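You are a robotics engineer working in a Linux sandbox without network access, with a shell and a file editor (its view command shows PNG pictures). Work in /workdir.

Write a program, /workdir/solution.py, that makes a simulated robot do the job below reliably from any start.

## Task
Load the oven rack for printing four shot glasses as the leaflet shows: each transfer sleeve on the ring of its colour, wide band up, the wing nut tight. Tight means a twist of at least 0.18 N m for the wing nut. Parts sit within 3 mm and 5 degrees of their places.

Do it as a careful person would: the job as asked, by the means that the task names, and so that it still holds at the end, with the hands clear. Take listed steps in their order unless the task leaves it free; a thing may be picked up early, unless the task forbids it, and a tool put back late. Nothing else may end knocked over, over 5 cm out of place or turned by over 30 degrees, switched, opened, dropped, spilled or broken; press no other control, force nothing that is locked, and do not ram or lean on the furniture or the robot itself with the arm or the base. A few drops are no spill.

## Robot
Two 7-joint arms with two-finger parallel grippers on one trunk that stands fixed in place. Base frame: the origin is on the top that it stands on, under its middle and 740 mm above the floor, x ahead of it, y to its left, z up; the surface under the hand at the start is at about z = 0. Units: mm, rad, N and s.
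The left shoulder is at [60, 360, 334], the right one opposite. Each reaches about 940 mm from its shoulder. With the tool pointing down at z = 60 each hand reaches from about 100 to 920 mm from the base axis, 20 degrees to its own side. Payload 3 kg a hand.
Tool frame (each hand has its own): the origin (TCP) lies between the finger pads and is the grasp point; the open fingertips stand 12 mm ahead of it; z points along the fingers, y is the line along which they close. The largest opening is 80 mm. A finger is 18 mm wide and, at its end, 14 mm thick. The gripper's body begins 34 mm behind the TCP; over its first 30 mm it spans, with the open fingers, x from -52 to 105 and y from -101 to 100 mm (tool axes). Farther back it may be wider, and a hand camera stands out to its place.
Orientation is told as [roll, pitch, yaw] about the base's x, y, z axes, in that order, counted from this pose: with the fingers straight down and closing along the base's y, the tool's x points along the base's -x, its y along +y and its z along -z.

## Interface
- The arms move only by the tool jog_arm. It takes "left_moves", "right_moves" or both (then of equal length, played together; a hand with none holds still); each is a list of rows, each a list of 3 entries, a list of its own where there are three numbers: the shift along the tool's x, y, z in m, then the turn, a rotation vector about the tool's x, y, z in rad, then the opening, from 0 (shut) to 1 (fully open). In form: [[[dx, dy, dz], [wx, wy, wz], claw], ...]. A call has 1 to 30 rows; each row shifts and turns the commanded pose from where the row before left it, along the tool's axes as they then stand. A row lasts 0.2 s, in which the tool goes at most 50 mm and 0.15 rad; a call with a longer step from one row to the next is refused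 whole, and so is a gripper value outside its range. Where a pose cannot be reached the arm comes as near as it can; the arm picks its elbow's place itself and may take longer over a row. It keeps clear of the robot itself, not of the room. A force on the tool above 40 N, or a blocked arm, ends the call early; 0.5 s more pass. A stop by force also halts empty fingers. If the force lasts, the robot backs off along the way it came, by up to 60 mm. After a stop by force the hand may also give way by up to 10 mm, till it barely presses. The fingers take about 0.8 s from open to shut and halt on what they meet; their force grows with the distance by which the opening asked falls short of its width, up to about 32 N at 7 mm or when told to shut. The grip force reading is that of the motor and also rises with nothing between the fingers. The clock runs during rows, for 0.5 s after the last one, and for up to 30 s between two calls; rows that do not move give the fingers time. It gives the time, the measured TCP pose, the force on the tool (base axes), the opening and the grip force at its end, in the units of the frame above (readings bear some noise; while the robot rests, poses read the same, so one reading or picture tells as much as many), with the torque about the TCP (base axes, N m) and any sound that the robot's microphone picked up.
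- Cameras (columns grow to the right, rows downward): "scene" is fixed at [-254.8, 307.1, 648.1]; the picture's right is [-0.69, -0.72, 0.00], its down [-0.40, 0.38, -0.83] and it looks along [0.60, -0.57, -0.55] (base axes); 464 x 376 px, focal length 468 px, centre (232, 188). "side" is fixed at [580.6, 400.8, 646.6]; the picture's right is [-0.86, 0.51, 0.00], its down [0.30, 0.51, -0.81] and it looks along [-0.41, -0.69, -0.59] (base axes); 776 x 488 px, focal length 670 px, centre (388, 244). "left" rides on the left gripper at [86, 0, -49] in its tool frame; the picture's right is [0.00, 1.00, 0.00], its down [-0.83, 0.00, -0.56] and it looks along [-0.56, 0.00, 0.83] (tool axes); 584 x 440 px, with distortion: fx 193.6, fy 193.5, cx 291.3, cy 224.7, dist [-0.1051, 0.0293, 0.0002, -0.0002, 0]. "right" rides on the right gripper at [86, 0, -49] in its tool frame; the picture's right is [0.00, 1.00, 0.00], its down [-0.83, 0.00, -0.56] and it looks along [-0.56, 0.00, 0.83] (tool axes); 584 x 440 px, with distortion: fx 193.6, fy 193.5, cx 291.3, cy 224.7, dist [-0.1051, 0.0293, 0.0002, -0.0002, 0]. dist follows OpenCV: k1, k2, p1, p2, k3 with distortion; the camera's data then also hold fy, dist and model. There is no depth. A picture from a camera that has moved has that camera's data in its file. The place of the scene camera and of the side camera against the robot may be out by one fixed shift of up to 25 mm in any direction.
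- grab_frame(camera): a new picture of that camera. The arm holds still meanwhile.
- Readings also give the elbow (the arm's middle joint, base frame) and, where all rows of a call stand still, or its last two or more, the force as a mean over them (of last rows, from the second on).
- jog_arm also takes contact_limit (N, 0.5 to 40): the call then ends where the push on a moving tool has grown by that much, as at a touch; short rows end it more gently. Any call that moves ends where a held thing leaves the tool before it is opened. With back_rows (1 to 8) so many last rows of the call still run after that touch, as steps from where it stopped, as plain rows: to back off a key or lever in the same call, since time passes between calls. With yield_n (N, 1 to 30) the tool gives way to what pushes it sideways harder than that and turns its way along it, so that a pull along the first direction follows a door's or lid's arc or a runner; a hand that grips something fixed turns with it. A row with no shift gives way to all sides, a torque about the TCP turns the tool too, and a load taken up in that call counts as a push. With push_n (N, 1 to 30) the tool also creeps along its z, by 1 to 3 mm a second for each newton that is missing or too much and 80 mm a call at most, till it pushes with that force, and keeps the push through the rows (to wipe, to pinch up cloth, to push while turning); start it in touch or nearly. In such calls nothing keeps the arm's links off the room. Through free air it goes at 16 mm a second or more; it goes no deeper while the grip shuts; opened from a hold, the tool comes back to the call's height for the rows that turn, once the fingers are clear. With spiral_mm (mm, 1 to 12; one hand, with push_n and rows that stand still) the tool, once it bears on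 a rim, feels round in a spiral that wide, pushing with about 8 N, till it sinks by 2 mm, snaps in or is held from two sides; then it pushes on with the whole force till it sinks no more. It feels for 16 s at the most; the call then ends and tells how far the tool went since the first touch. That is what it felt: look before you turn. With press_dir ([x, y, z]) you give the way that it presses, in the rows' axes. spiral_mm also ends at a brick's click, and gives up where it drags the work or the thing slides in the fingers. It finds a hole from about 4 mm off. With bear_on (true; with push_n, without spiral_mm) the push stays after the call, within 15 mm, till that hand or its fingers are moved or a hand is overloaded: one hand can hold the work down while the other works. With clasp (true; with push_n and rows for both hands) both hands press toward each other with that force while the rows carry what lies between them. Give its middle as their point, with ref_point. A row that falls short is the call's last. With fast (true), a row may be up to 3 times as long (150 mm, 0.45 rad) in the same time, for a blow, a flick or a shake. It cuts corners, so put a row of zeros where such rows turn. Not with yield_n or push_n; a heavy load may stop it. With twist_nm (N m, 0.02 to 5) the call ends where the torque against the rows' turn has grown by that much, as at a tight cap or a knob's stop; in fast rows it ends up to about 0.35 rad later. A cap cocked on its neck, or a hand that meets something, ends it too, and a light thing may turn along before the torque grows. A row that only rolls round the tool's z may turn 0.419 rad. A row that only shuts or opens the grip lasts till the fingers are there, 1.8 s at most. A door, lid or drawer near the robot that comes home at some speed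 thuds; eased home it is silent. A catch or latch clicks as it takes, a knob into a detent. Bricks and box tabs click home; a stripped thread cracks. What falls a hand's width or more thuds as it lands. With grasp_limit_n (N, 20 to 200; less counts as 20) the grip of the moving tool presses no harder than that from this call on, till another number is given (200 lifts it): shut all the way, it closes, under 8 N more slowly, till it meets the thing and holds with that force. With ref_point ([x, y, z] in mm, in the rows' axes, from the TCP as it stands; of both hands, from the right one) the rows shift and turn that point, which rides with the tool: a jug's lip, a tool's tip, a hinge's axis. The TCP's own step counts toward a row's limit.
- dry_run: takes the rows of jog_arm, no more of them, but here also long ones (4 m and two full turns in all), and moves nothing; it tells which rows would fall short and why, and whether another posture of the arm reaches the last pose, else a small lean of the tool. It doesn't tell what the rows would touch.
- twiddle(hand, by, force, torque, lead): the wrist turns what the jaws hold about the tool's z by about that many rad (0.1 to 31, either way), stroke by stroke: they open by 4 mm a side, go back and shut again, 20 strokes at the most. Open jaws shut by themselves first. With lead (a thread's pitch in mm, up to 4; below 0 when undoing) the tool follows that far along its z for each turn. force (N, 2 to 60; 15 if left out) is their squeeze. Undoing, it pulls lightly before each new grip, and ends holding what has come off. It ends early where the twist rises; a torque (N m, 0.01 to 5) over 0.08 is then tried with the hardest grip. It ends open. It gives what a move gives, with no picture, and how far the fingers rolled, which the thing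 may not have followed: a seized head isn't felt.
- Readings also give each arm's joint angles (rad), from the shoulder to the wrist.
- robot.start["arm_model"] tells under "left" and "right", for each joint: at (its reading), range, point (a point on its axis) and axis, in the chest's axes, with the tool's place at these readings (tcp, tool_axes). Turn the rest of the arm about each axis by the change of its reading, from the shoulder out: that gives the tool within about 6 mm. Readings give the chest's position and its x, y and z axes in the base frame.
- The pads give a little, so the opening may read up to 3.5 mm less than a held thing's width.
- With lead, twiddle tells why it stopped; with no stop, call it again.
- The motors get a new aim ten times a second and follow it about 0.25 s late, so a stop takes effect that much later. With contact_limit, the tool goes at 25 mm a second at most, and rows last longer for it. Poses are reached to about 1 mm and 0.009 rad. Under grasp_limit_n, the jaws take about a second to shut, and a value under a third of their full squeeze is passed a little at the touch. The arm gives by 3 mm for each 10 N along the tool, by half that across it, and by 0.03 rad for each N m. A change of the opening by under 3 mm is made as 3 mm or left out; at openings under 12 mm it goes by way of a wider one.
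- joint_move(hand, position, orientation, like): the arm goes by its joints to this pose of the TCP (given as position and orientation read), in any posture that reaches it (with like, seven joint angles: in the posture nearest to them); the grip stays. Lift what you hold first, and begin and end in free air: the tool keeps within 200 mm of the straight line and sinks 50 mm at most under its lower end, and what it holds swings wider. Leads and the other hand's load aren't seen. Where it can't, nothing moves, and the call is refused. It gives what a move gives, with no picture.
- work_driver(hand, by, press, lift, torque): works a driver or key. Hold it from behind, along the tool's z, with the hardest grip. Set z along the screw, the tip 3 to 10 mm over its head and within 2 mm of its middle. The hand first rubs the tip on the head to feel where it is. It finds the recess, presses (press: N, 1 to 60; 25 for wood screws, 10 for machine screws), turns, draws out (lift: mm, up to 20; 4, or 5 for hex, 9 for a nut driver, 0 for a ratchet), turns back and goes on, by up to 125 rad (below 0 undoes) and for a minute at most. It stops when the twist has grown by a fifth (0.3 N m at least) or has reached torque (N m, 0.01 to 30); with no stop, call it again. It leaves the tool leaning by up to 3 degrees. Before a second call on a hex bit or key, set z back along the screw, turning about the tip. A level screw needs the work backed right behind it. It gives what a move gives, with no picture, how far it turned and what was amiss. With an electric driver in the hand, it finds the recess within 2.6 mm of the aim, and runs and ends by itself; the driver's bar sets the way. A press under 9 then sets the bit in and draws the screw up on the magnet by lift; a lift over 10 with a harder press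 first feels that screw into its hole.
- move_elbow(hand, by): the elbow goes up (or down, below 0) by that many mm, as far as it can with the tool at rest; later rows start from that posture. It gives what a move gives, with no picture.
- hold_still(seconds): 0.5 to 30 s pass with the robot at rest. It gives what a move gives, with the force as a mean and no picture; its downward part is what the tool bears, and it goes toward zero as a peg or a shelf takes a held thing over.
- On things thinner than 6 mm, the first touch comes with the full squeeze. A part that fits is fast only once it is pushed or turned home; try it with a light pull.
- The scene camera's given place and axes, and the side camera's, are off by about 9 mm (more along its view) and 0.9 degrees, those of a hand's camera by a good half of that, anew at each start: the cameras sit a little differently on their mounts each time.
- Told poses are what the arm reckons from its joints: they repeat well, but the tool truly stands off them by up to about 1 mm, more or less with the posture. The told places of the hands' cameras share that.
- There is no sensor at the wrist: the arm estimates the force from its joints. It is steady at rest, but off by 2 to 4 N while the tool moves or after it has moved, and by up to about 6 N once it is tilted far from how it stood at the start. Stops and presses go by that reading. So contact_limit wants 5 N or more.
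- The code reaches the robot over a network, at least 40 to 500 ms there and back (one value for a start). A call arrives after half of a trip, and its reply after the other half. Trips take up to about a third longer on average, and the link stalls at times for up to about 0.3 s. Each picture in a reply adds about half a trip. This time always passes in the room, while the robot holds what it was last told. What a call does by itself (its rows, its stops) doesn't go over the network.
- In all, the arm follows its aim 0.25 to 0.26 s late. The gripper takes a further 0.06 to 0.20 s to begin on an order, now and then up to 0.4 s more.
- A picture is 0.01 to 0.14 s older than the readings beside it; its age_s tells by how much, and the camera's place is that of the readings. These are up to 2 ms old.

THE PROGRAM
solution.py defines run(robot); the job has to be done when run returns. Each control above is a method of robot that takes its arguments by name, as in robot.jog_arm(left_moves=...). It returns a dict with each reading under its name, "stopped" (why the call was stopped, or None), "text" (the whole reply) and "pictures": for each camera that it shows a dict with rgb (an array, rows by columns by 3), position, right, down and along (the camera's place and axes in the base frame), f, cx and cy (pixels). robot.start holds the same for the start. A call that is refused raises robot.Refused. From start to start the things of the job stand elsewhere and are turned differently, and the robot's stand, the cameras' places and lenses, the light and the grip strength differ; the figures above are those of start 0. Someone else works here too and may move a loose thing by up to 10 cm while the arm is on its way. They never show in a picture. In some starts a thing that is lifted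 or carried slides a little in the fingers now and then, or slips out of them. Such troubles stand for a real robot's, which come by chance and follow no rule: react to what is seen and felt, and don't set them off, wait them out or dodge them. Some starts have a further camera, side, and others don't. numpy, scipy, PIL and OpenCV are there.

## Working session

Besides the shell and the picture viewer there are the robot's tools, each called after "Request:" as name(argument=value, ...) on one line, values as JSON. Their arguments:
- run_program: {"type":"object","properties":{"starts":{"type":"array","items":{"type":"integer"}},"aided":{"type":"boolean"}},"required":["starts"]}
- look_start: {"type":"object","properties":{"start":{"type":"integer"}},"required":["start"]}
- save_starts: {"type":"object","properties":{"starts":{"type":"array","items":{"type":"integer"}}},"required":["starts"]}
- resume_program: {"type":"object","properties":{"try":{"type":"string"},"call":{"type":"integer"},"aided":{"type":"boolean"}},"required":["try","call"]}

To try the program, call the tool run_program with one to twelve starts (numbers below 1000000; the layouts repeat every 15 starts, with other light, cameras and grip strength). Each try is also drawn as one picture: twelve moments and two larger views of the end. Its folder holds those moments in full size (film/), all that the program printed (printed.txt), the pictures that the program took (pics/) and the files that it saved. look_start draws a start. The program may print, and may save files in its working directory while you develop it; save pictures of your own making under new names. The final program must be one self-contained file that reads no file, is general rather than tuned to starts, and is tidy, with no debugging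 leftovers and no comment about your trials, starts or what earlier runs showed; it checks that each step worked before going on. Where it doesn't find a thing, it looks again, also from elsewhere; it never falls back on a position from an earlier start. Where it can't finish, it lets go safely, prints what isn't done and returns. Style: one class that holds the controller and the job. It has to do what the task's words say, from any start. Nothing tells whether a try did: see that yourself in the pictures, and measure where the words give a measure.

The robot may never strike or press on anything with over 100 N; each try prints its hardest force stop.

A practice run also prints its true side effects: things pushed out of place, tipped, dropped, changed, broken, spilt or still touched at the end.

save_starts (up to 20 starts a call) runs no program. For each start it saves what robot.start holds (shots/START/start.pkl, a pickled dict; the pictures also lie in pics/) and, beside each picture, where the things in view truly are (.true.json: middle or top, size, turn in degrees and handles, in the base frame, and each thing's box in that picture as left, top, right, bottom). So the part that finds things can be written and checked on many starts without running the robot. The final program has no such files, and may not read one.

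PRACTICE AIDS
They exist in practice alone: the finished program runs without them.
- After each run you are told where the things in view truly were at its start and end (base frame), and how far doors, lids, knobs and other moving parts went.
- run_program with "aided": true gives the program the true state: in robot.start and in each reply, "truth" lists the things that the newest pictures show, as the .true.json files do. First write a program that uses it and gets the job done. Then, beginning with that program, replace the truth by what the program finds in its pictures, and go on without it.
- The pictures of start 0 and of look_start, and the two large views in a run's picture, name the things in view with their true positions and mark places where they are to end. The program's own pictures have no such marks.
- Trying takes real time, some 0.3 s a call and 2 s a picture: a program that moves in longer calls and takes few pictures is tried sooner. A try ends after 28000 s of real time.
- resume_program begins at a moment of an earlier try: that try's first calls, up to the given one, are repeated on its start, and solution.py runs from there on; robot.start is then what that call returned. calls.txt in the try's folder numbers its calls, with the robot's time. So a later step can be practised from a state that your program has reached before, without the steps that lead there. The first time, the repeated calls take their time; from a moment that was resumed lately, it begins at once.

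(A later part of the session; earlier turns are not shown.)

View /workdir/tmp/m.png

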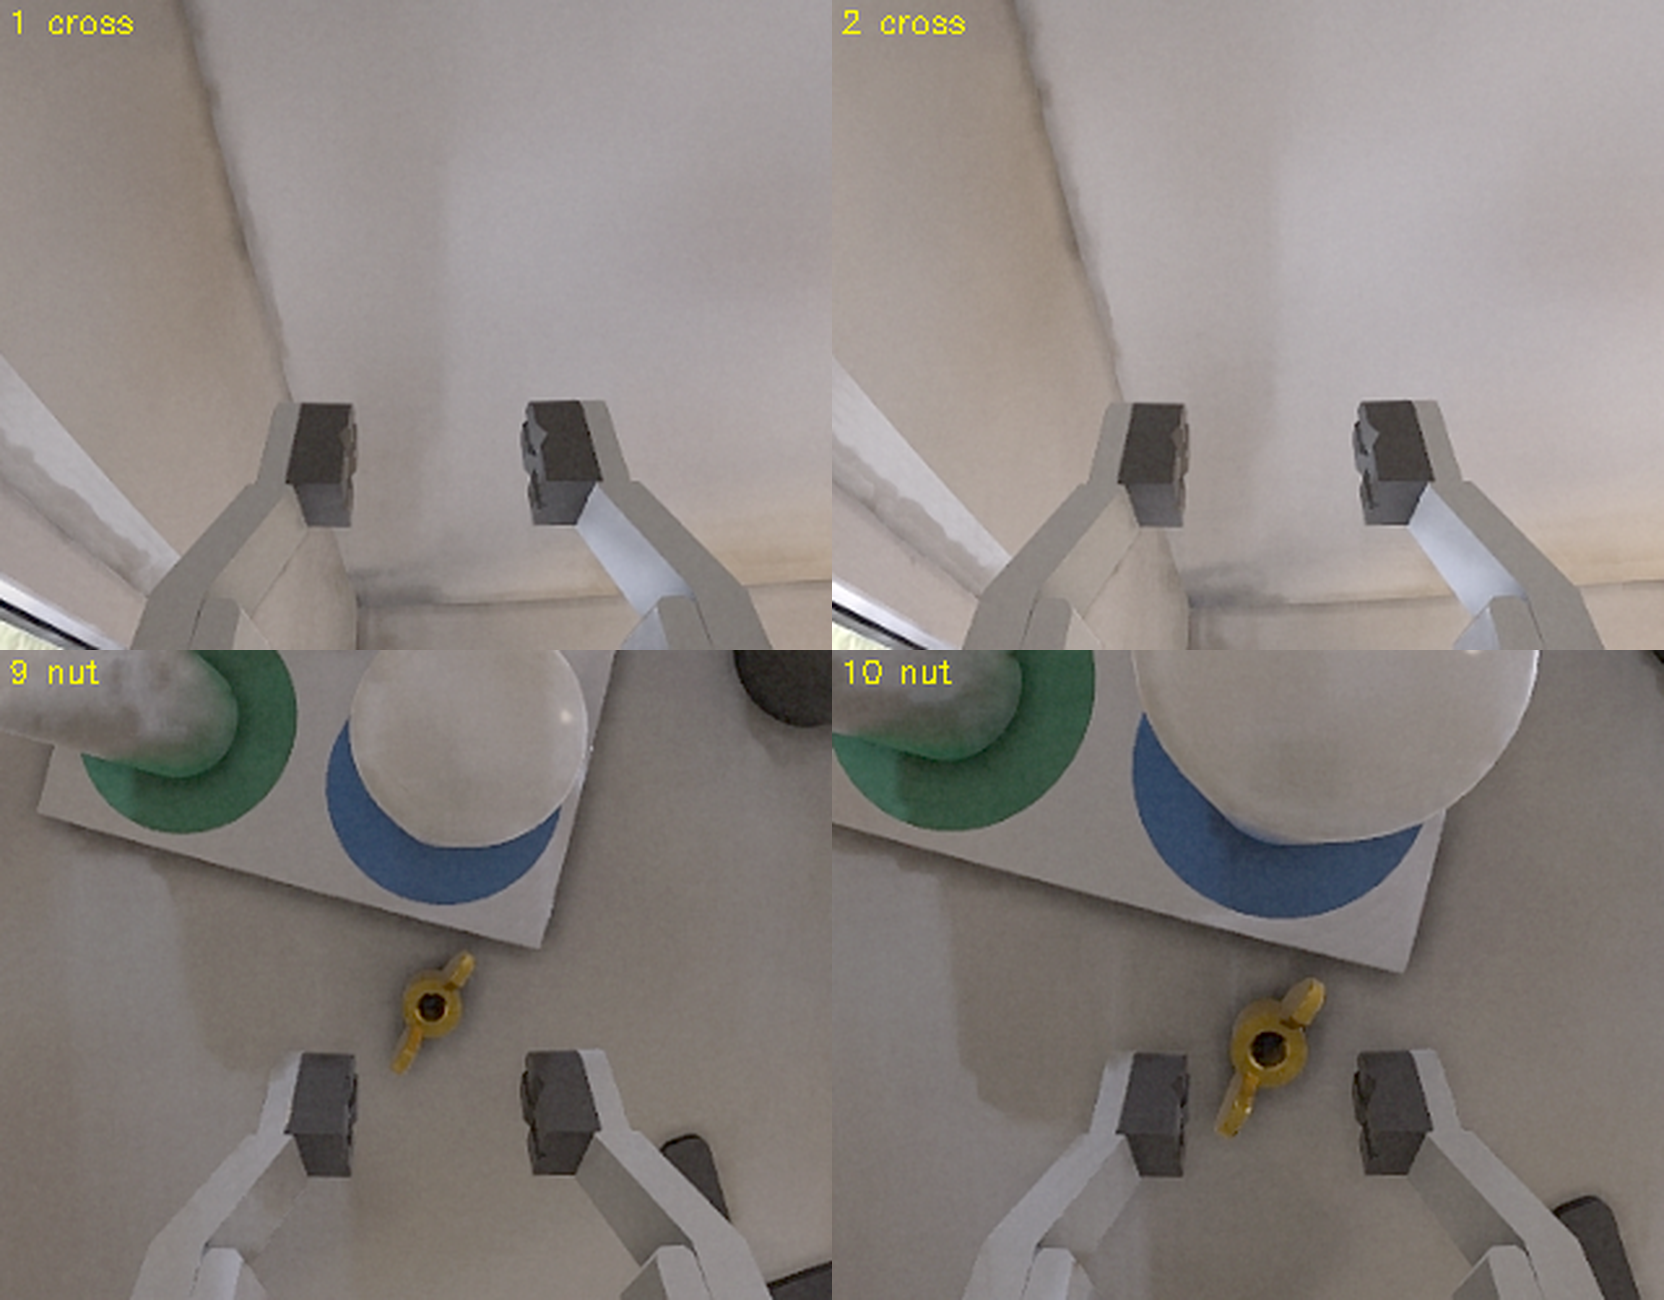

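```bash
cd /workdir; ls; ls dev src; cat src/a_head.py src/b_math.py src/d_move.py
```

```text
dev
pics
runs
shots
solution.py
src
start0
tmp
dev:
base.py
base2.py
body.py
ev0.py
ev1.py
ev2.py
fit0.py
kin.py
m1.py
mkx.py
mont.py
plan0.py
plan1.py
reach.py
reach2.py
show.py
t1.py
vis0.py
x1.py
x2.py
x3.py
x4.py
xbase.py

src:
a_head.py
b_math.py
d_move.py
"""Loads the oven rack: glasses, transfer sleeves, wraps, hold-down cross, wing nut.

Lengths are in mm, angles in rad, places in the base frame.
"""
from types import SimpleNamespace

import cv2
import numpy as np
from scipy.optimize import least_squares
from scipy.spatial.transform import Rotation

# The right arm. The left one is its mirror image in y, at the same joint angles.
SIDE = {'right': 1., 'left': -1.}
OTHER = {'right': 'left', 'left': 'right'}
SHOULDER = np.array([60., -360., 334.])
UPPER_ARM = np.array([82.5, 0., 316.])
FOREARM = np.array([-82.5, 0., 384.])
WRIST_TO_TCP = np.array([-88., 0., 207.])
JOINT_LOW = np.array([-2.862, -1.728, -2.862, .105, -2.862, -.576, -3.648])
JOINT_HIGH = np.array([2.862, 1.728, 2.862, 3.037, 2.862, 3.124, 2.077])
PARKED = np.array([0., -.6, 0., 2., 0., 2.2, 0.])
DOWN = np.diag([-1., 1., -1.])
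UP = np.array([0., 0., 1.])

# Each link as runs of balls in its own frame: first ball, last ball (x, y, z, radius), count.
LINKS = [np.vstack([np.linspace(*run) for run in link]) for link in (
    [((0, 0, -320, 72), (0, 0, -215, 58), 4), ((-80, 0, -300, 75), (-30, 0, -260, 62), 2)],
    [((0, 0, -190, 56), (0, 0, -110, 56), 3), ((0, -20, -75, 56), (0, -72, 0, 57), 4),
     ((0, -40, 0, 56), (0, 0, 0, 56), 2)],
    [((0, 0, 190, 56), (0, 0, 110, 56), 3), ((0, 20, 75, 56), (0, 72, 0, 57), 4)],
    [((0, 0, 235, 56), (82.5, 56, 316, 56), 4)],
    [((0, -56, 0, 56), (0, -10, 0, 56), 2), ((-30, -35, 30, 56), (-82.5, 0, 120, 56), 4)],
    [((0, 0, -240, 56), (0, 20, -195, 50), 2), ((0, 55, -160, 40), (0, 88, -60, 36), 4),
     ((0, 80, 0, 50), (0, 55, 0, 50), 2)],
    [((0, 0, 0, 50), (-88, 0, 0, 50), 4), ((-88, 0, -52, 46), (-88, 0, 25, 46), 3)],
    [((0, 0, -130, 46), (0, -60, -122, 25), 2), ((0, -72, -85, 31), (0, 75, -85, 31), 6),
     ((0, -77, -60, 25), (0, 77, -60, 25), 7), ((-37, 0, -62, 19), (-30, 0, -75, 24), 2),
     ((50, 0, -80, 10), (88, 0, -60, 20), 2)])]
PALM = np.vstack([np.linspace((x, -92, -42, 8.5), (x, 92, -42, 8.5), 13) for x in (-10, 10)]
                 + [np.linspace((-47, -12, -48, 6), (-47, 12, -48, 6), 3)])
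FINGER = np.array([(-4, 7, 6, 7), (4, 7, 6, 7), (0, 8, -5, 9), (0, 14, -17, 10), (0, 17, -29, 10)], float)
MAST = np.vstack([np.linspace((0, 0, 90, 40), (-150, 0, 790, 45), 14), [(0, 0, 30, 60), (55, 0, 105, 40), (-145, 0, 920, 90)]])
PADS = np.array([0., 0., 5.])


def turn(axis, angle):
    """Rotation matrices about the x (0), y (1) or z (2) axis."""
    angle = np.asarray(angle, float)
    i, j = (axis + 1) % 3, (axis + 2) % 3
    matrix = np.zeros(angle.shape + (3, 3))
    matrix[..., axis, axis] = 1
    matrix[..., i, i] = matrix[..., j, j] = np.cos(angle)
    matrix[..., j, i] = np.sin(angle)
    matrix[..., i, j] = -np.sin(angle)
    return matrix


def attitude(yaw, pitch):
    """Tool axes that close level; a positive pitch brings the hand camera over the TCP."""
    return turn(2, yaw) @ turn(1, pitch) @ DOWN


def apply(matrix, vector):
    return (matrix @ np.asarray(vector, float)[..., None])[..., 0]


def inverse(matrix):
    return np.swapaxes(matrix, -1, -2)


def fold(angle, period=2 * np.pi):
    return (angle + period / 2) % period - period / 2


def length(vector):
    return np.linalg.norm(vector, axis=-1)


def link_frames(q):
    """Axes and origin of the right arm's stand, six links and tool."""
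    axes = [np.broadcast_to(np.eye(3), q.shape[:-1] + (3, 3))]
    for joint in range(7):
        axes.append(axes[-1] @ turn(2 - joint % 2, q[..., joint]))
    shoulder = np.broadcast_to(SHOULDER, q.shape[:-1] + (3,))
    elbow = shoulder + apply(axes[3], UPPER_ARM)
    wrist = elbow + apply(axes[4], FOREARM)
    tcp = wrist + apply(axes[6], WRIST_TO_TCP)
    return list(zip(axes, [shoulder] * 4 + [elbow, wrist, wrist, tcp]))


def tool_pose(hand, q):
    mirror = np.diag([1, SIDE[hand], 1])
    axes, tcp = link_frames(q)[7]
    return tcp @ mirror, mirror @ axes @ mirror


def joint_angles(hand, tcp, axes, q7, wrist_branch, shoulder_branch):
    """Closed-form inverse kinematics; also the distance to the nearest joint limit (-1: no solution)."""
    mirror = np.diag([1, SIDE[hand], 1])
    axes6 = mirror @ axes @ mirror @ turn(2, -q7)
    span = tcp @ mirror - apply(axes6, WRIST_TO_TCP) - SHOULDER
    upper, fore = length(UPPER_ARM), length(FOREARM)
    bend = ((span ** 2).sum(-1) - upper ** 2 - fore ** 2) / (2 * upper * fore)
    q4 = np.arccos(np.clip(bend, -1, 1)) + np.arccos(UPPER_ARM[2] / upper) + np.arccos(FOREARM[2] / fore)
    span4, span6 = apply(turn(1, -q4), UPPER_ARM) + FOREARM, apply(inverse(axes6), span)
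    tip = span4[..., 2] / np.hypot(span6[..., 0], span6[..., 2])
    q6 = np.arctan2(-span6[..., 0], span6[..., 2]) + wrist_branch * np.arccos(np.clip(tip, -1, 1))
    q6 = fold(q6 - 1.3) + 1.3
    span5 = apply(turn(1, q6), span6)
    q5 = fold(np.arctan2(span4[..., 1], span4[..., 0]) - np.arctan2(span5[..., 1], span5[..., 0]))
    axes3 = axes6 @ turn(1, -q6) @ turn(2, -q5) @ turn(1, -q4)
    q1 = np.arctan2(shoulder_branch * axes3[..., 1, 2], shoulder_branch * axes3[..., 0, 2])
    q2 = shoulder_branch * np.arccos(np.clip(axes3[..., 2, 2], -1, 1))
    q3 = np.arctan2(shoulder_branch * axes3[..., 2, 1], -shoulder_branch * axes3[..., 2, 0])
    q = np.stack(np.broadcast_arrays(q1, q2, q3, q4, q5, q6, q7), -1)
    slack = np.minimum(q - JOINT_LOW, JOINT_HIGH - q).min(-1)
    return q, np.where((abs(bend) < 1) & (abs(tip) < 1), slack, -1)


def placed(balls, axes, origin):
    centres = balls[..., :3] @ inverse(axes) + origin[..., None, :]
    return np.concatenate([centres, np.broadcast_to(balls[..., 3:], centres.shape[:-1] + (1,))], -1)


def arm_balls(hand, q):
    return [placed(balls, *frame) * [1, SIDE[hand], 1, 1] for balls, frame in zip(LINKS, link_frames(q))]


def hand_balls(hand, opening):
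    finger = FINGER + [0, opening / 2, 0, 0]
    return np.vstack([LINKS[7] * [1, SIDE[hand], 1, 1], PALM, finger, finger * [1, -1, 1, 1]])


def ball_gap(first, second):
    """The least distance between two sets of balls."""
    a, b = first[..., :3], second[..., :3]
    square = (a * a).sum(-1)[..., :, None] + (b * b).sum(-1)[..., None, :] - 2 * a @ inverse(b)
    return (np.sqrt(np.maximum(square, 0)) - first[..., :, None, 3] - second[..., None, :, 3]).min((-1, -2))


def post_gap(balls, posts):
    """The least distance between balls and upright posts (x, y, radius, top)."""
    balls, posts = balls.astype(np.float32), posts.astype(np.float32)
    beside = np.hypot(balls[..., None, 0] - posts[:, 0], balls[..., None, 1] - posts[:, 1]) - posts[:, 2]
    above = balls[..., None, 2] - posts[:, 3]
    gap = np.hypot(np.maximum(beside, 0), np.maximum(above, 0)) + np.minimum(np.maximum(beside, above), 0)
    return (gap.min(-1, initial=1e3) - balls[..., 3]).min(-1)

    # ---- readings and plain moves ----

    def pose(self, hand):
        axes = Rotation.from_euler('xyz', self.now[hand + '_orientation']).as_matrix() @ DOWN
        return np.array(self.now[hand + '_position']), axes

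    def joints(self, hand):
        return np.array(self.now[hand + '_joint angles'])

    def jog(self, hand, rows, **options):
        """Plays rows of (shift in mm, turn); False if the call was stopped."""
        claw = self.opening[hand] / 80
        rows = [[(np.asarray(shift) / 1000).tolist(), np.asarray(spin, float).tolist(), claw] for shift, spin in rows]
        self.now = self.robot.jog_arm(**{hand + '_moves': rows}, **options)
        return not self.now['stopped']

    def line(self, hand, tcp, axes=None, step=20., **options):
        """Moves the TCP straight to a pose; False if the move was stopped."""
        start, start_axes = self.pose(hand)
        spin = np.zeros(3) if axes is None else Rotation.from_matrix(start_axes.T @ axes).as_rotvec()
        count = int(np.clip(np.ceil(max(length(tcp - start) / step, length(spin) / .12)), 1, 30))
        steps = [start_axes @ Rotation.from_rotvec(spin * row / count).as_matrix() for row in range(count)]
        return self.jog(hand, [((tcp - start) @ at / count, spin / count) for at in steps], **options)

    def grip(self, hand, opening, **options):
        """Drives the fingers to an opening and returns the width that they reach."""
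        self.opening[hand] = opening
        self.jog(hand, [(np.zeros(3), np.zeros(3))], **options)
        return self.now[hand + '_width']

    # ---- planning ----

    def room_gap(self, balls, posts):
        near = posts[posts[:, 3] > (balls[..., 2] - balls[..., 3]).min() - 40]
        wall = (np.minimum(balls[..., 1] - self.wall, balls[..., 2] + 8) - balls[..., 3]).min(-1)
        return np.minimum(wall, post_gap(balls, near))

    def arm_ease(self, hand, q, posts):
        """How well the links keep off the robot and the room: 1 is ample, 0 touches."""
        links = arm_balls(hand, q)
        other = np.vstack(arm_balls(OTHER[hand], self.joints(OTHER[hand])) + [MAST])
        robot = np.minimum(ball_gap(np.concatenate(links[:3], -2), np.concatenate(links[5:], -2)),
                           ball_gap(np.concatenate(links[3:], -2), other))
        room = np.minimum(self.room_gap(np.concatenate(links[2:5], -2), posts),
                          self.room_gap(np.concatenate(links[5:7], -2), posts))
        return np.minimum((robot - 12) / 20, room / 25)

    def postures(self, hand, points, axes, balls, posts):
        """For each tool attitude, the ease of a straight stroke through points and its first posture."""
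        points = np.broadcast_to(points, (len(axes),) + points.shape[-2:]).transpose(1, 0, 2)
        reach = length(posts[:, :2] - points[0, :, :2].mean(0)) - posts[:, 2]
        hand_ease = self.room_gap(placed(balls, axes, points), posts[reach < 260]).min(0) / 8
        ease, best = np.full(len(axes), -1.), np.zeros((len(axes), 7))
        rolls = np.arange(JOINT_LOW[6] + .05, JOINT_HIGH[6], .1)
        for index in np.nonzero(hand_ease > 0)[0]:
            branches = [grid.ravel() for grid in np.meshgrid(rolls, [1, -1], [1, -1])]
            q, slack = joint_angles(hand, points[:, index, None], axes[index], *branches)
            swing = abs(np.diff(q, axis=0)).max((0, 2), initial=0)
            valid = (slack.min(0) > .02) & (swing < .8)
            if valid.any():
                q, slack = q[:, valid], slack[:, valid]
                each = np.minimum(slack / .15, self.arm_ease(hand, q, posts[reach < 400])).min(0)
                each = np.minimum(each, min(hand_ease[index], 1.5)) - .04 * length(q[0] - self.joints(hand))
                ease[index], best[index] = each.max(), q[0, each.argmax()]
        return ease, best

    def travel_ease(self, hand, q, posts):
        balls = np.vstack([hand_balls(hand, self.opening[hand]), self.load[hand]])
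        tcp, axes = tool_pose(hand, q)
        balls = placed(balls, axes, tcp)
        height = (balls[..., 2] - balls[..., 3]).min(-1)
        return np.minimum.reduce([self.arm_ease(hand, q, posts), self.room_gap(balls, posts) / 25,
                                  (height - 70) / 50, (-axes[..., 2, 2] - .2) * 4])

    def route(self, hand, goal, posts):
        """A few joint-space corners that lead to the goal posture, or None."""
        start = self.joints(hand)
        floor = min(.8, self.travel_ease(hand, np.array([start, goal]), posts).min() - .15)

        def free(a, b):
            q = np.linspace(a, b, int(length(b - a) / .04) + 2)
            if (self.travel_ease(hand, q[::-5], posts) < floor).any():
                return False
            away = np.minimum(length(q - start), length(q - goal))
            return (self.travel_ease(hand, q, posts) >= np.minimum(floor + away, .8)).all()

        if free(start, goal):
            return [goal]
        trees = [[[start]], [[goal]]]
        for attempt in range(1500):
            grown, met = trees[attempt % 2], trees[1 - attempt % 2]
            aim = start + (goal - start) * self.random.random() + self.random.normal(0, .3 + attempt / 600, 7)
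            aim = np.clip(aim, JOINT_LOW + .1, JOINT_HIGH - .1)
            branch = min(grown, key=lambda way: length(way[-1] - aim))
            aim = branch[-1] + (aim - branch[-1]) * min(1, .7 / length(aim - branch[-1]))
            if not free(branch[-1], aim):
                continue
            grown.append(branch + [aim])
            facing = min(met, key=lambda way: length(way[-1] - aim))
            if free(aim, facing[-1]):
                way = (grown[-1] + facing[::-1])[::1 - 2 * (attempt % 2)]
                corners, at = [], 0
                while at < len(way) - 1:
                    at = next(to for to in range(len(way) - 1, at, -1) if to == at + 1 or free(way[at], way[to]))
                    corners.append(way[at])
                return corners
        return None

    def swing(self, hand, goal, depth=0):
        """One straight move in joint space, in halves if the robot will not make it whole."""
        tcp, axes = tool_pose(hand, goal)
        try:
            self.now = self.robot.joint_move(hand=hand, position=tcp.tolist(), like=goal.tolist(),
                                             orientation=Rotation.from_matrix(axes @ DOWN).as_euler('xyz').tolist())
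        except self.robot.Refused:
            middle = (self.joints(hand) + goal) / 2
            return depth < 2 and self.swing(hand, middle, depth + 1) and self.swing(hand, goal, depth + 1)
        return not self.now['stopped']

    def travel(self, hand, goal):
        """Takes the arm, with what it holds, to a posture around all that is known."""
        for _ in range(3):
            corners = self.route(hand, goal, self.posts())
            if corners is not None and all(self.swing(hand, corner) for corner in corners):
                return True
        return False
```

```bash
cd /workdir; cat dev/xbase.py dev/mkx.py dev/x3.py dev/x4.py dev/show.py dev/kin.py dev/vis0.py dev/fit0.py
```

```text
# ---------- experiment helpers ----------
import pickle, time
np.set_printoptions(precision=3,suppress=True,linewidth=220)
class Rec:
    def __init__(s,r,ctl): s.r=r; s.Refused=r.Refused; s.start=r.start; s.ctl=ctl; s.n=0; s.log=[]; s.quiet=False
    def __getattr__(s,name):
        def f(**k):
            t=time.time()
            try: o=getattr(s.r,name)(**k)
            except s.r.Refused as e:
                print('   REFUSED',name,k.get('position'),str(e)[:200]); raise
            s.n+=1
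            if name=='grab_frame':
                c=k['camera']; s.log.append((s.ctl.tag,c,o['pictures'][c],{a:b for a,b in s.ctl.now.items() if a!='pictures'},o.get('truth')))
                print('  #%d pic %s %s [%d]'%(s.n,c,s.ctl.tag,len(s.log)-1))
            elif name=='dry_run': print('  #%d dry'%s.n,o['text'][:200])
            else:
                h=k.get('hand') or ('left' if 'left_moves' in k else 'right' if 'right_moves' in k else s.ctl.last); s.ctl.last=h
                ex={a:b for a,b in k.items() if a not in('left_moves','right_moves','hand','position','orientation','like')}
                print('  #%d %s %s t%.0f'%(s.n,name[:5],h[0],o['t']),o[h+'_position'],o[h+'_orientation'],'F',o[h+'_force'],'T',o[h+'_wrist_torque'],'w',o[h+'_width'],o[h+'_finger_force'],
                      'q',np.round(o[h+'_joint angles'],2).tolist(),'dq %.2f'%abs(np.array(k['like'])-o[h+'_joint angles']).max() if 'like' in k else '',ex or '',('STOP '+str(o['stopped']).split(';')[0]) if o['stopped'] else '',
                      {a:b for a,b in o.items() if not a.startswith(('left','right','chest','stop')) and a not in('t','stopped','text','pictures','truth')} or '')
            return o
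        return f
class X(RackLoader):
    def __init__(s,robot,truth):
        s.robot=Rec(robot,s); s.now=robot.start; s.tag=''; s.last='right'
        s.opening={h:robot.start[h+'_width'] for h in SIDE}; s.load={h:np.zeros((0,4)) for h in SIDE}; s.random=np.random.default_rng(0)
        s.T=truth; rk=[t for t in truth if 'rack' in t['name']][0]; s.c=np.array(rk['centre'][:2]); s.a=np.radians(rk['yaw']+90)
        s.wall=-590 if s.c[1]>-330 else -690
        s.P={i:[*t['centre'][:2],max(t['size'][:2])/2,t['foot_top_z'][1]] for i,t in enumerate(truth) if 'rack' not in t['name'] and 'label' not in t['name']}
        s.stack={n:[15.5,38] for n in ('blue','green','orange','pink')}
        fy=35 if s.c[1]>-330 else -65
        s.fixed=[[520+z*.6,y,20,z+10] for z in range(0,280,30) for y in range(-580,400,40)]+[[x,y,22,78] for x in np.linspace(395,480,4) for y in np.linspace(fy-42,fy+42,4)]+[[0,0,60,120]]
    def peg(s,n): return s.c+turn(2,s.a)[:2,:2]@(43.7*np.array(dict(blue=(1,1),green=(1,-1),orange=(-1,1),pink=(-1,-1))[n]))
    def posts(s,skip=None): return np.array(s.fixed+[v for k,v in s.P.items() if k!=skip]+[[*s.c,6,118]]+[[*s.peg(n),*v] for n,v in s.stack.items() if n!=skip],float)
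    def find(s,name,near=None):
        c=[i for i,t in enumerate(s.T) if name in t['name'] and i in s.P]
        return min(c,key=lambda i:0 if near is None else length(np.array(s.P[i][:2])-near))
    def snap(s,c,tag=None):
        if tag: s.tag=tag
        return s.robot.grab_frame(camera=c)
    def tru(s,c,*names):
        for t in s.snap(c).get('truth',[]):
            if any(n in t['name'] for n in names): print('     TRUTH',{k:v for k,v in t.items() if k!='box'})
    def best(s,hand,xy,zs,pitch,opening,skip,yaws=np.radians(np.arange(-180,180,10))):
        ax=attitude(np.asarray(yaws),pitch); e,q=s.postures(hand,np.array([[*xy,z] for z in zs]),ax,hand_balls(hand,opening),s.posts(skip))
        k=e.argmax(); print('best',hand,xy,zs,'ease %.2f yaw %.0f'%(e[k],np.degrees(yaws[k])),q[k]); assert e[k]>-.2; return ax[k],q[k]
    def save(s): pickle.dump(s.robot.log,open('log.pkl','wb'))

def P(xy,z): return np.array([*xy,z],float)
YAWS=np.radians(np.arange(-180,180,7.5))

def tcp_of(pt,ax,side=0): return pt+side*ax[...,1]-apply(ax,PADS)
def scan(x,h,xy,zs,pitch,op,skip,yaws=YAWS,side=0,out=40):
    ax=attitude(np.asarray(yaws),pitch); pts=tcp_of(np.array([[*xy,z] for z in zs])[None],ax[:,None],side)
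    pts[:,0,:2]-=out*ax[:,:2,2]/max(abs(np.sin(pitch)),.3)
    e,q=x.postures(h,pts,ax,hand_balls(h,op),x.posts(skip)); k=e.argmax(); return e[k],ax[k],q[k],np.degrees(yaws[k])
import sys; sys.path.insert(0,'/workdir/dev')
from kin import things
s=int(sys.argv[2]); R=lambda f:open(f).read()
T=[{k:v for k,v in t.items() if k!='box'} for t in things(s)]
open('/workdir/solution.py','w').write(R('/workdir/src/a_head.py')+R('/workdir/src/b_math.py')+'\n\nclass RackLoader:\n'+R('/workdir/src/d_move.py')+R('/workdir/dev/xbase.py')+'TRUTH=%r\n'%T+R(sys.argv[1])+'''
def run(robot):
    x=X(robot,TRUTH)
    try: job(x)
    finally: x.save()
''')
def carry(x,h,i,name,top,rad,op,wid,entry,seat,g=10,side=0,pitches=(30,35,40,45,50),low=None):
    xy=np.array(x.P[i][:2]); x.tag=name+str(i); t=x.peg(name); opts=[]; k=top-g
    for p in np.radians(pitches):
        a=scan(x,h,xy,[175,top+20,k],p,op,i,side=side); b=scan(x,h,t,[115+k,entry+k+8,seat+k],p,op,name,side=side)
        print('pitch %.0f pick %.2f %.0f place %.2f %.0f'%(np.degrees(p),a[0],a[3],b[0],b[3])); opts.append((min(a[0],b[0])-.3*p,p,a,b))
    _,p,(e,ax,q,_),_=max(opts,key=lambda o:o[0]); T=lambda xy,z: tcp_of(P(xy,z),ax,side)
    x.grip(h,op); assert x.travel(h,q); x.snap(h); hov=x.pose(h)[0]
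    x.line(h,T(xy,top+20),ax); x.snap(h); x.line(h,T(xy,k),ax,6,contact_limit=6); x.grip(h,wid); del x.P[i]
    x.line(h,T(xy,top+20),ax); x.line(h,hov,ax); x.snap(h)
    x.load[h]=np.array([[*(ax.T@(P(xy,z)-T(xy,k))),rad] for z in np.linspace(rad*.7,top-rad*.7,4)])
    e,ax,q,_=scan(x,h,t,[115+k,entry+k+8,seat+k],p,op,name,side=side)
    assert x.travel(h,q); x.snap(h); hov=x.pose(h)[0]
    x.line(h,T(t,entry+k+8),ax,10); x.snap(h)
    x.line(h,T(t,(low or seat-3)+k),ax,5,contact_limit=6)
    x.snap(h); x.grip(h,op); x.load[h]=np.zeros((0,4)); x.stack[name]=[max(rad,x.stack[name][0]),88]; x.snap(h)
    x.line(h,T(t,entry+k+8),ax); x.line(h,hov,ax); x.tru(h,x.T[i]['name'])
def job(x):
    x.line('left',x.pose('left')[0]+[0,0,80]); x.travel('left',PARKED)
    h='right'; x.tag='rack'
    o=[scan(x,h,x.c,[190,140,100],p,30,None) for p in np.radians([25,30,35,40])]; print([(round(a[0],2),a[3]) for a in o])
    e,ax,q,_=max(o,key=lambda a:a[0]); T=lambda xy,z: tcp_of(P(xy,z),ax)
    x.grip(h,30); x.travel(h,q); x.snap(h); x.line(h,T(x.c,140),ax); x.line(h,T(x.c,100),ax,10); x.grip(h,0,grasp_limit_n=20); x.grip(h,0,grasp_limit_n=200); x.snap(h)
    x.line(h,T(x.c,106),ax,3); x.c=x.c+[25,-12]; x.line(h,T(x.c,106),ax,4); x.snap(h); x.line(h,T(x.c,96),ax,2); x.grip(h,30); x.line(h,T(x.c,150),ax)
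    rk=[t for t in x.snap(h)['truth'] if 'rack' in t['name']][0]; print(x.c,rk); x.c=np.array(rk['centre'][:2]); x.a=np.radians(rk['yaw']+90)
    carry(x,h,x.find('shot glass',[371,-392]),'pink',80,19,54,0,38,8)
    carry(x,h,x.find('shot glass',[446,-367]),'orange',80,19,54,0,38,8)
    carry(x,h,x.find('shot glass',[292,-414]),'blue',80,19,54,0,38,8)
    carry(x,h,x.find('shot glass',[179,-428]),'green',80,19,54,0,38,8,pitches=(35,40,45,50,55,60))
    carry(x,h,x.find('flower'),'pink',74,21,56,39.5,88,8,g=8)
    carry(x,h,x.find('wrap',[299,-148]),'pink',64,26,18,0,88,46,g=6,side=24,low=46)
def job(x):
    h='right'; x.c=np.array([259.,-299]); x.a=0
    for n in x.stack: x.stack[n]=[26,88]
    for i in list(x.P):
        if 'glass' in x.T[i]['name'] or 'flower' in x.T[i]['name']: del x.P[i]
    del x.P[x.find('wrap',[299,-148])]
    i=x.find('cross'); xy=np.array(x.P[i][:2]); cy=np.radians(-102); p=np.radians(28); x.tag='cross'
    e,ax,q,yw=scan(x,h,xy,[175,50,12],p,34,i,yaws=cy+np.pi/4+np.arange(4)*np.pi/2); print(e,yw); T=lambda xy,z: tcp_of(P(xy,z),ax)
    x.grip(h,34); assert x.travel(h,q); x.snap(h); hov=x.pose(h)[0]
    x.line(h,T(xy,50),ax); x.snap(h); x.line(h,T(xy,12),ax,6,contact_limit=6); x.snap(h); x.grip(h,0); del x.P[i]
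    x.line(h,T(xy,50),ax); x.line(h,hov,ax); x.snap(h)
    x.load[h]=np.array([[*(ax.T@(P(xy+r*np.array([np.cos(a),np.sin(a)]),3)-T(xy,12))),9] for a in cy+np.arange(4)*np.pi/2 for r in (15,30,48)])
    posts=x.posts; x.posts=lambda skip=None: posts(skip)[length(posts(skip)[:,:2]-x.c)>5] if skip=='rod' else posts(skip)
    e,ax,q,yw=scan(x,h,x.c,[185,138,100],p,34,'rod',yaws=np.arange(4)*np.pi/2); print(e,yw)
    assert x.travel(h,q); x.snap(h); hov=x.pose(h)[0]
    x.line(h,T(x.c,136),ax,10); x.line(h,T(x.c,136),ax,10); x.snap(h)
    x.line(h,T(x.c,94),ax,3,contact_limit=6); x.snap(h); x.grip(h,34); x.load[h]=np.zeros((0,4))
    x.line(h,T(x.c,138),ax); x.tru(h,'cross','rack'); x.line(h,hov,ax); x.snap(h)
    i=x.find('nut'); xy=np.array(x.P[i][:2]); ny=np.radians(-18); x.tag='nut'
    for p in (0,.3):
        print([scan(x,h,xy,[150,50,8],p,34,i,yaws=[ny+k*np.pi/2],out=0)[0] for k in range(4)])
    e,ax,q,yw=scan(x,h,xy,[170,60],.6,34,i,out=0); x.travel(h,q); x.line(h,T(xy,70),ax); x.snap(h); x.line(h,T(xy,35),ax); x.snap(h); x.line(h,T(xy,170),ax)
    for k in (0,1):
        print([np.round(a,2) for a in scan(x,h,x.c,[150,125,105],0,34,'rod',out=0)[::2]])
import sys,pickle,glob,numpy as np,cv2,argparse
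from mont import mont
a=argparse.ArgumentParser(); a.add_argument('run'); a.add_argument('i',nargs='*',type=int); a.add_argument('-o',default='/workdir/tmp/m.png'); a.add_argument('-c',type=int,default=3); a.add_argument('-s',type=float,default=1); a.add_argument('-g',type=float,default=1.3); a.add_argument('-x',type=int,nargs=4)
a=a.parse_args(); L=pickle.load(open(glob.glob(f'/workdir/runs/{a.run}*/log.pkl')[0],'rb')); ims=[]
for i in a.i or range(len(L)):
    im=L[i][2]['rgb']
    if a.x: im=im[a.x[1]:a.x[3],a.x[0]:a.x[2]]
    im=im.copy(); cv2.putText(im,'%d %s'%(i,L[i][0]),(3,12),0,.4,(255,255,0)); ims.append(im)
mont(ims,a.o,a.c,a.s,a.g)
import numpy as np, pickle, json, glob
from scipy.spatial.transform import Rotation as Rot
np.set_printoptions(precision=3,suppress=True,linewidth=200)
DOWN=np.diag([-1.,1.,-1.])
def rv(v): return Rot.from_rotvec(v).as_matrix()
def poe(m,q,chest=np.array([0,0,334.])):
    R=np.eye(3); t=np.zeros(3); pts=[];axs=[]
    for i in range(7):
        p=np.array(m['point'][i]); a=np.array(m['axis'][i]); a=a/np.linalg.norm(a)
        pts.append(R@p+t+chest); axs.append(R@a)
        Ri=rv(a*(q[i]-m['at'][i])); t=R@(p-Ri@p)+t; R=R@Ri
    return R@np.array(m['tcp'])+t+chest, R@np.array(m['tool_axes']).T, np.array(pts), np.array(axs)
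LO=np.array([-2.862,-1.728,-2.862,0.105,-2.862,-0.576,-3.648]);HI=np.array([2.862,1.728,2.862,3.037,2.862,3.124,2.077])
def Rz(a): c,s=np.cos(a),np.sin(a); return np.array([[c,-s,0],[s,c,0],[0,0,1]])
def Ry(a): c,s=np.cos(a),np.sin(a); return np.array([[c,0,s],[0,1,0],[-s,0,c]])
def Rx(a): c,s=np.cos(a),np.sin(a); return np.array([[1,0,0],[0,c,-s],[0,s,c]])
S=np.array([60,-360,334.])
def fk(q):
    R3=Rz(q[0])@Ry(q[1])@Rz(q[2]); e=S+R3@[82.5,0,316]
    R4=R3@Ry(q[3]); w=e+R4@[-82.5,0,384]
    R6=R4@Rz(q[4])@Ry(q[5]); R7=R6@Rz(q[6])
    p=w+R6@[-88,0,207]
    return p,R7,e,w
def ik(p,R,q7):
    R6=R@Rz(-q7); w=p-R6@[-88,0,207]; d=w-S; L=np.linalg.norm(d)
    a=np.hypot(82.5,316);b=np.hypot(82.5,384)
    c=(L*L-a*a-b*b)/(2*a*b)
    if abs(c)>1: return []
    q4=np.arccos(c)+np.arctan2(82.5,316)+np.arctan2(82.5,384)
    d4=Ry(-q4)@[82.5,0,316]+[-82.5,0,384]   # d in frame 4
    d6=R6.T@d
    # Rz(q5)Ry(q6) d6 = d4
    rho=np.hypot(d6[0],d6[2])
    if abs(d4[2])>rho: return []
    out=[]
    for sg in (1,-1):
        q6=np.arctan2(-d6[0],d6[2])+sg*np.arccos(d4[2]/rho)
        q6=(q6+1.5)%(2*np.pi)-1.5
        v=Ry(q6)@d6
        q5=np.arctan2(d4[1],d4[0])-np.arctan2(v[1],v[0]); q5=(q5+np.pi)%(2*np.pi)-np.pi
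        R3=R6@Ry(-q6)@Rz(-q5)@Ry(-q4)
        for s2 in (1,-1):
            q2=s2*np.arccos(np.clip(R3[2,2],-1,1)); q1=np.arctan2(s2*R3[1,2],s2*R3[0,2]); q3=np.arctan2(s2*R3[2,1],-s2*R3[2,0])
            q=np.array([q1,q2,q3,q4,q5,q6,q7])
            if (q>=LO).all() and (q<=HI).all(): out.append(q)
    return out
def things(s):
    seen={}
    for f in glob.glob(f'/workdir/shots/{s}/pics/*.true.json'):
        for t in json.load(open(f))['things']: seen[(t['name'],tuple(t['centre']))]=t
    return list(seen.values())
if __name__=='__main__':
    for s in (0,3,11):
        d=pickle.load(open(f'/workdir/shots/{s}/start.pkl','rb'))
        m=d['arm_model']['right']
        q=np.array(m['at'])+np.random.randn(7)*.3
        print(poe(m,q)[0],fk(q)[0]); print(np.abs(poe(m,q)[1]-fk(q)[1]).max())
        m=d['arm_model']['left']
        q=np.array(m['at'])+np.random.randn(7)*.3
        M=np.diag([1,-1,1]); print(poe(m,q)[0],M@fk(q)[0]); print(np.abs(poe(m,q)[1]-M@fk(q)[1]@M).max())
        p,R,_,_=fk(q); print(q,ik(p,R,q[6]))
import numpy as np, cv2, pickle
def project(c,P):
    P=np.asarray(P,float); d=P-c['position']; z=d@c['along']; zz=np.where(z>1,z,1)
    x=d@c['right']/zz; y=d@c['down']/zz
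    if 'dist' in c:
        k1,k2,p1,p2,k3=c['dist']; r2=x*x+y*y; g=1+k1*r2+k2*r2*r2+k3*r2**3
        x,y=x*g+2*p1*x*y+p2*(r2+2*x*x), y*g+p1*(r2+2*y*y)+2*p2*x*y
    u=np.stack([c['f']*x+c['cx'],c.get('fy',c['f'])*y+c['cy']],-1); u[z<=1]=-1e4
    return u
def ortho(c,x0,x1,y0,y1,z,res=1.):
    xs=np.arange(x1,x0,-res); ys=np.arange(y1,y0,-res)
    X,Y=np.meshgrid(xs,ys,indexing='ij'); P=np.stack([X,Y,np.full_like(X,z,dtype=float)],-1)
    u=project(c,P).astype(np.float32)
    return cv2.remap(c['rgb'],u[...,0],u[...,1],cv2.INTER_LINEAR)
def grid(im,x0,x1,y0,y1,res,step=100):
    im=im.copy()
    for x in range(int(np.ceil(x0/step))*step,int(x1),step):
        r=int((x1-x)/res); cv2.line(im,(0,r),(im.shape[1],r),(255,255,0),1); cv2.putText(im,str(x),(0,r-2),0,.35,(255,255,0))
    for y in range(int(np.ceil(y0/step))*step,int(y1),step):
        r=int((y1-y)/res); cv2.line(im,(r,0),(r,im.shape[0]),(255,255,0),1); cv2.putText(im,str(y),(r+2,10),0,.35,(255,255,0))
    return im
import numpy as np, cv2, pickle
from scipy.optimize import least_squares
from scipy.spatial.transform import Rotation as Rot
from scipy.ndimage import map_coordinates
from vis0 import project
np.set_printoptions(precision=3,suppress=True,linewidth=200)
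def adj(c,d):
    A=np.stack([c['right'],c['down'],c['along']],1); u,_,vt=np.linalg.svd(A); A=u@vt
    o=dict(c); o['position']=c['position']+A@d[:3]; B=A@Rot.from_rotvec(d[3:6]/100).as_matrix()
    o['right'],o['down'],o['along']=B.T; return o
def feat(c):
    if 'F' not in c:
        f=np.log(cv2.GaussianBlur(c['rgb'].astype(np.float32),(0,0),.7)+12); c['F']=f
    return c['F']
def circle(x,y,z,r,n=48,a0=0,a1=2*np.pi):
    a=np.linspace(a0,a1,n,endpoint=False)
    return np.stack([x+r*np.cos(a),y+r*np.sin(a),np.full(n,z*1.)],1),np.stack([-np.sin(a),np.cos(a),0*a],1)
def search(c,P,T,L,w=None):
    u=project(c,P); t=project(c,P+T*.1)-u; n=np.stack([t[:,1],-t[:,0]],1); n/=np.linalg.norm(n,axis=1,keepdims=True)+1e-9
    s=np.arange(-L-1,L+1.01,.5); g=(u[:,None]+s[None,:,None]*n[:,None]).astype(np.float32)
    pr=cv2.remap(feat(c),g[...,0],g[...,1],cv2.INTER_CUBIC)
    d=pr[:,2:]-pr[:,:-2]
    e=np.linalg.norm(d,axis=2) if w is None else d@w
    k=np.clip(e[:,1:-1].argmax(1)+1,1,e.shape[1]-2); i=np.arange(len(k))
    a,b,cc=e[i,k-1],e[i,k],e[i,k+1]; off=np.clip(.5*(a-cc)/(a-2*b+cc-1e-9),-1,1)
    m=u+n*(s[k+1]+off*.5)[:,None]
    H,W=c['rgb'].shape[:2]
    ok=(u[:,0]>L+2)&(u[:,0]<W-L-3)&(u[:,1]>L+2)&(u[:,1]<H-L-3)&(b>.03)&(b>=a)&(b>=cc)
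    return m,n,ok,b
def draw(c,curves,sc=4,crop=None,gam=1.3):
    im=(255*(c['rgb']/255.)**(1/gam)).astype('uint8')
    U=[project(c,P) for P in curves]
    if crop is None:
        a=np.concatenate(U); crop=(max(0,int(a[:,0].min())-12),max(0,int(a[:,1].min())-12),min(im.shape[1],int(a[:,0].max())+12),min(im.shape[0],int(a[:,1].max())+12))
    im=cv2.resize(im[crop[1]:crop[3],crop[0]:crop[2]],None,fx=sc,fy=sc,interpolation=cv2.INTER_CUBIC)
    for u in U:
        for p in (u-crop[:2]+.5)*sc-.5: cv2.circle(im,(int(round(p[0])),int(round(p[1]))),1,(0,255,255),-1)
    return im
def load(run,cam='right'): return [(t,c,st,tr) for t,cn,c,st,tr in pickle.load(open(f'/workdir/runs/{run}/log.pkl','rb')) if cn==cam]
```

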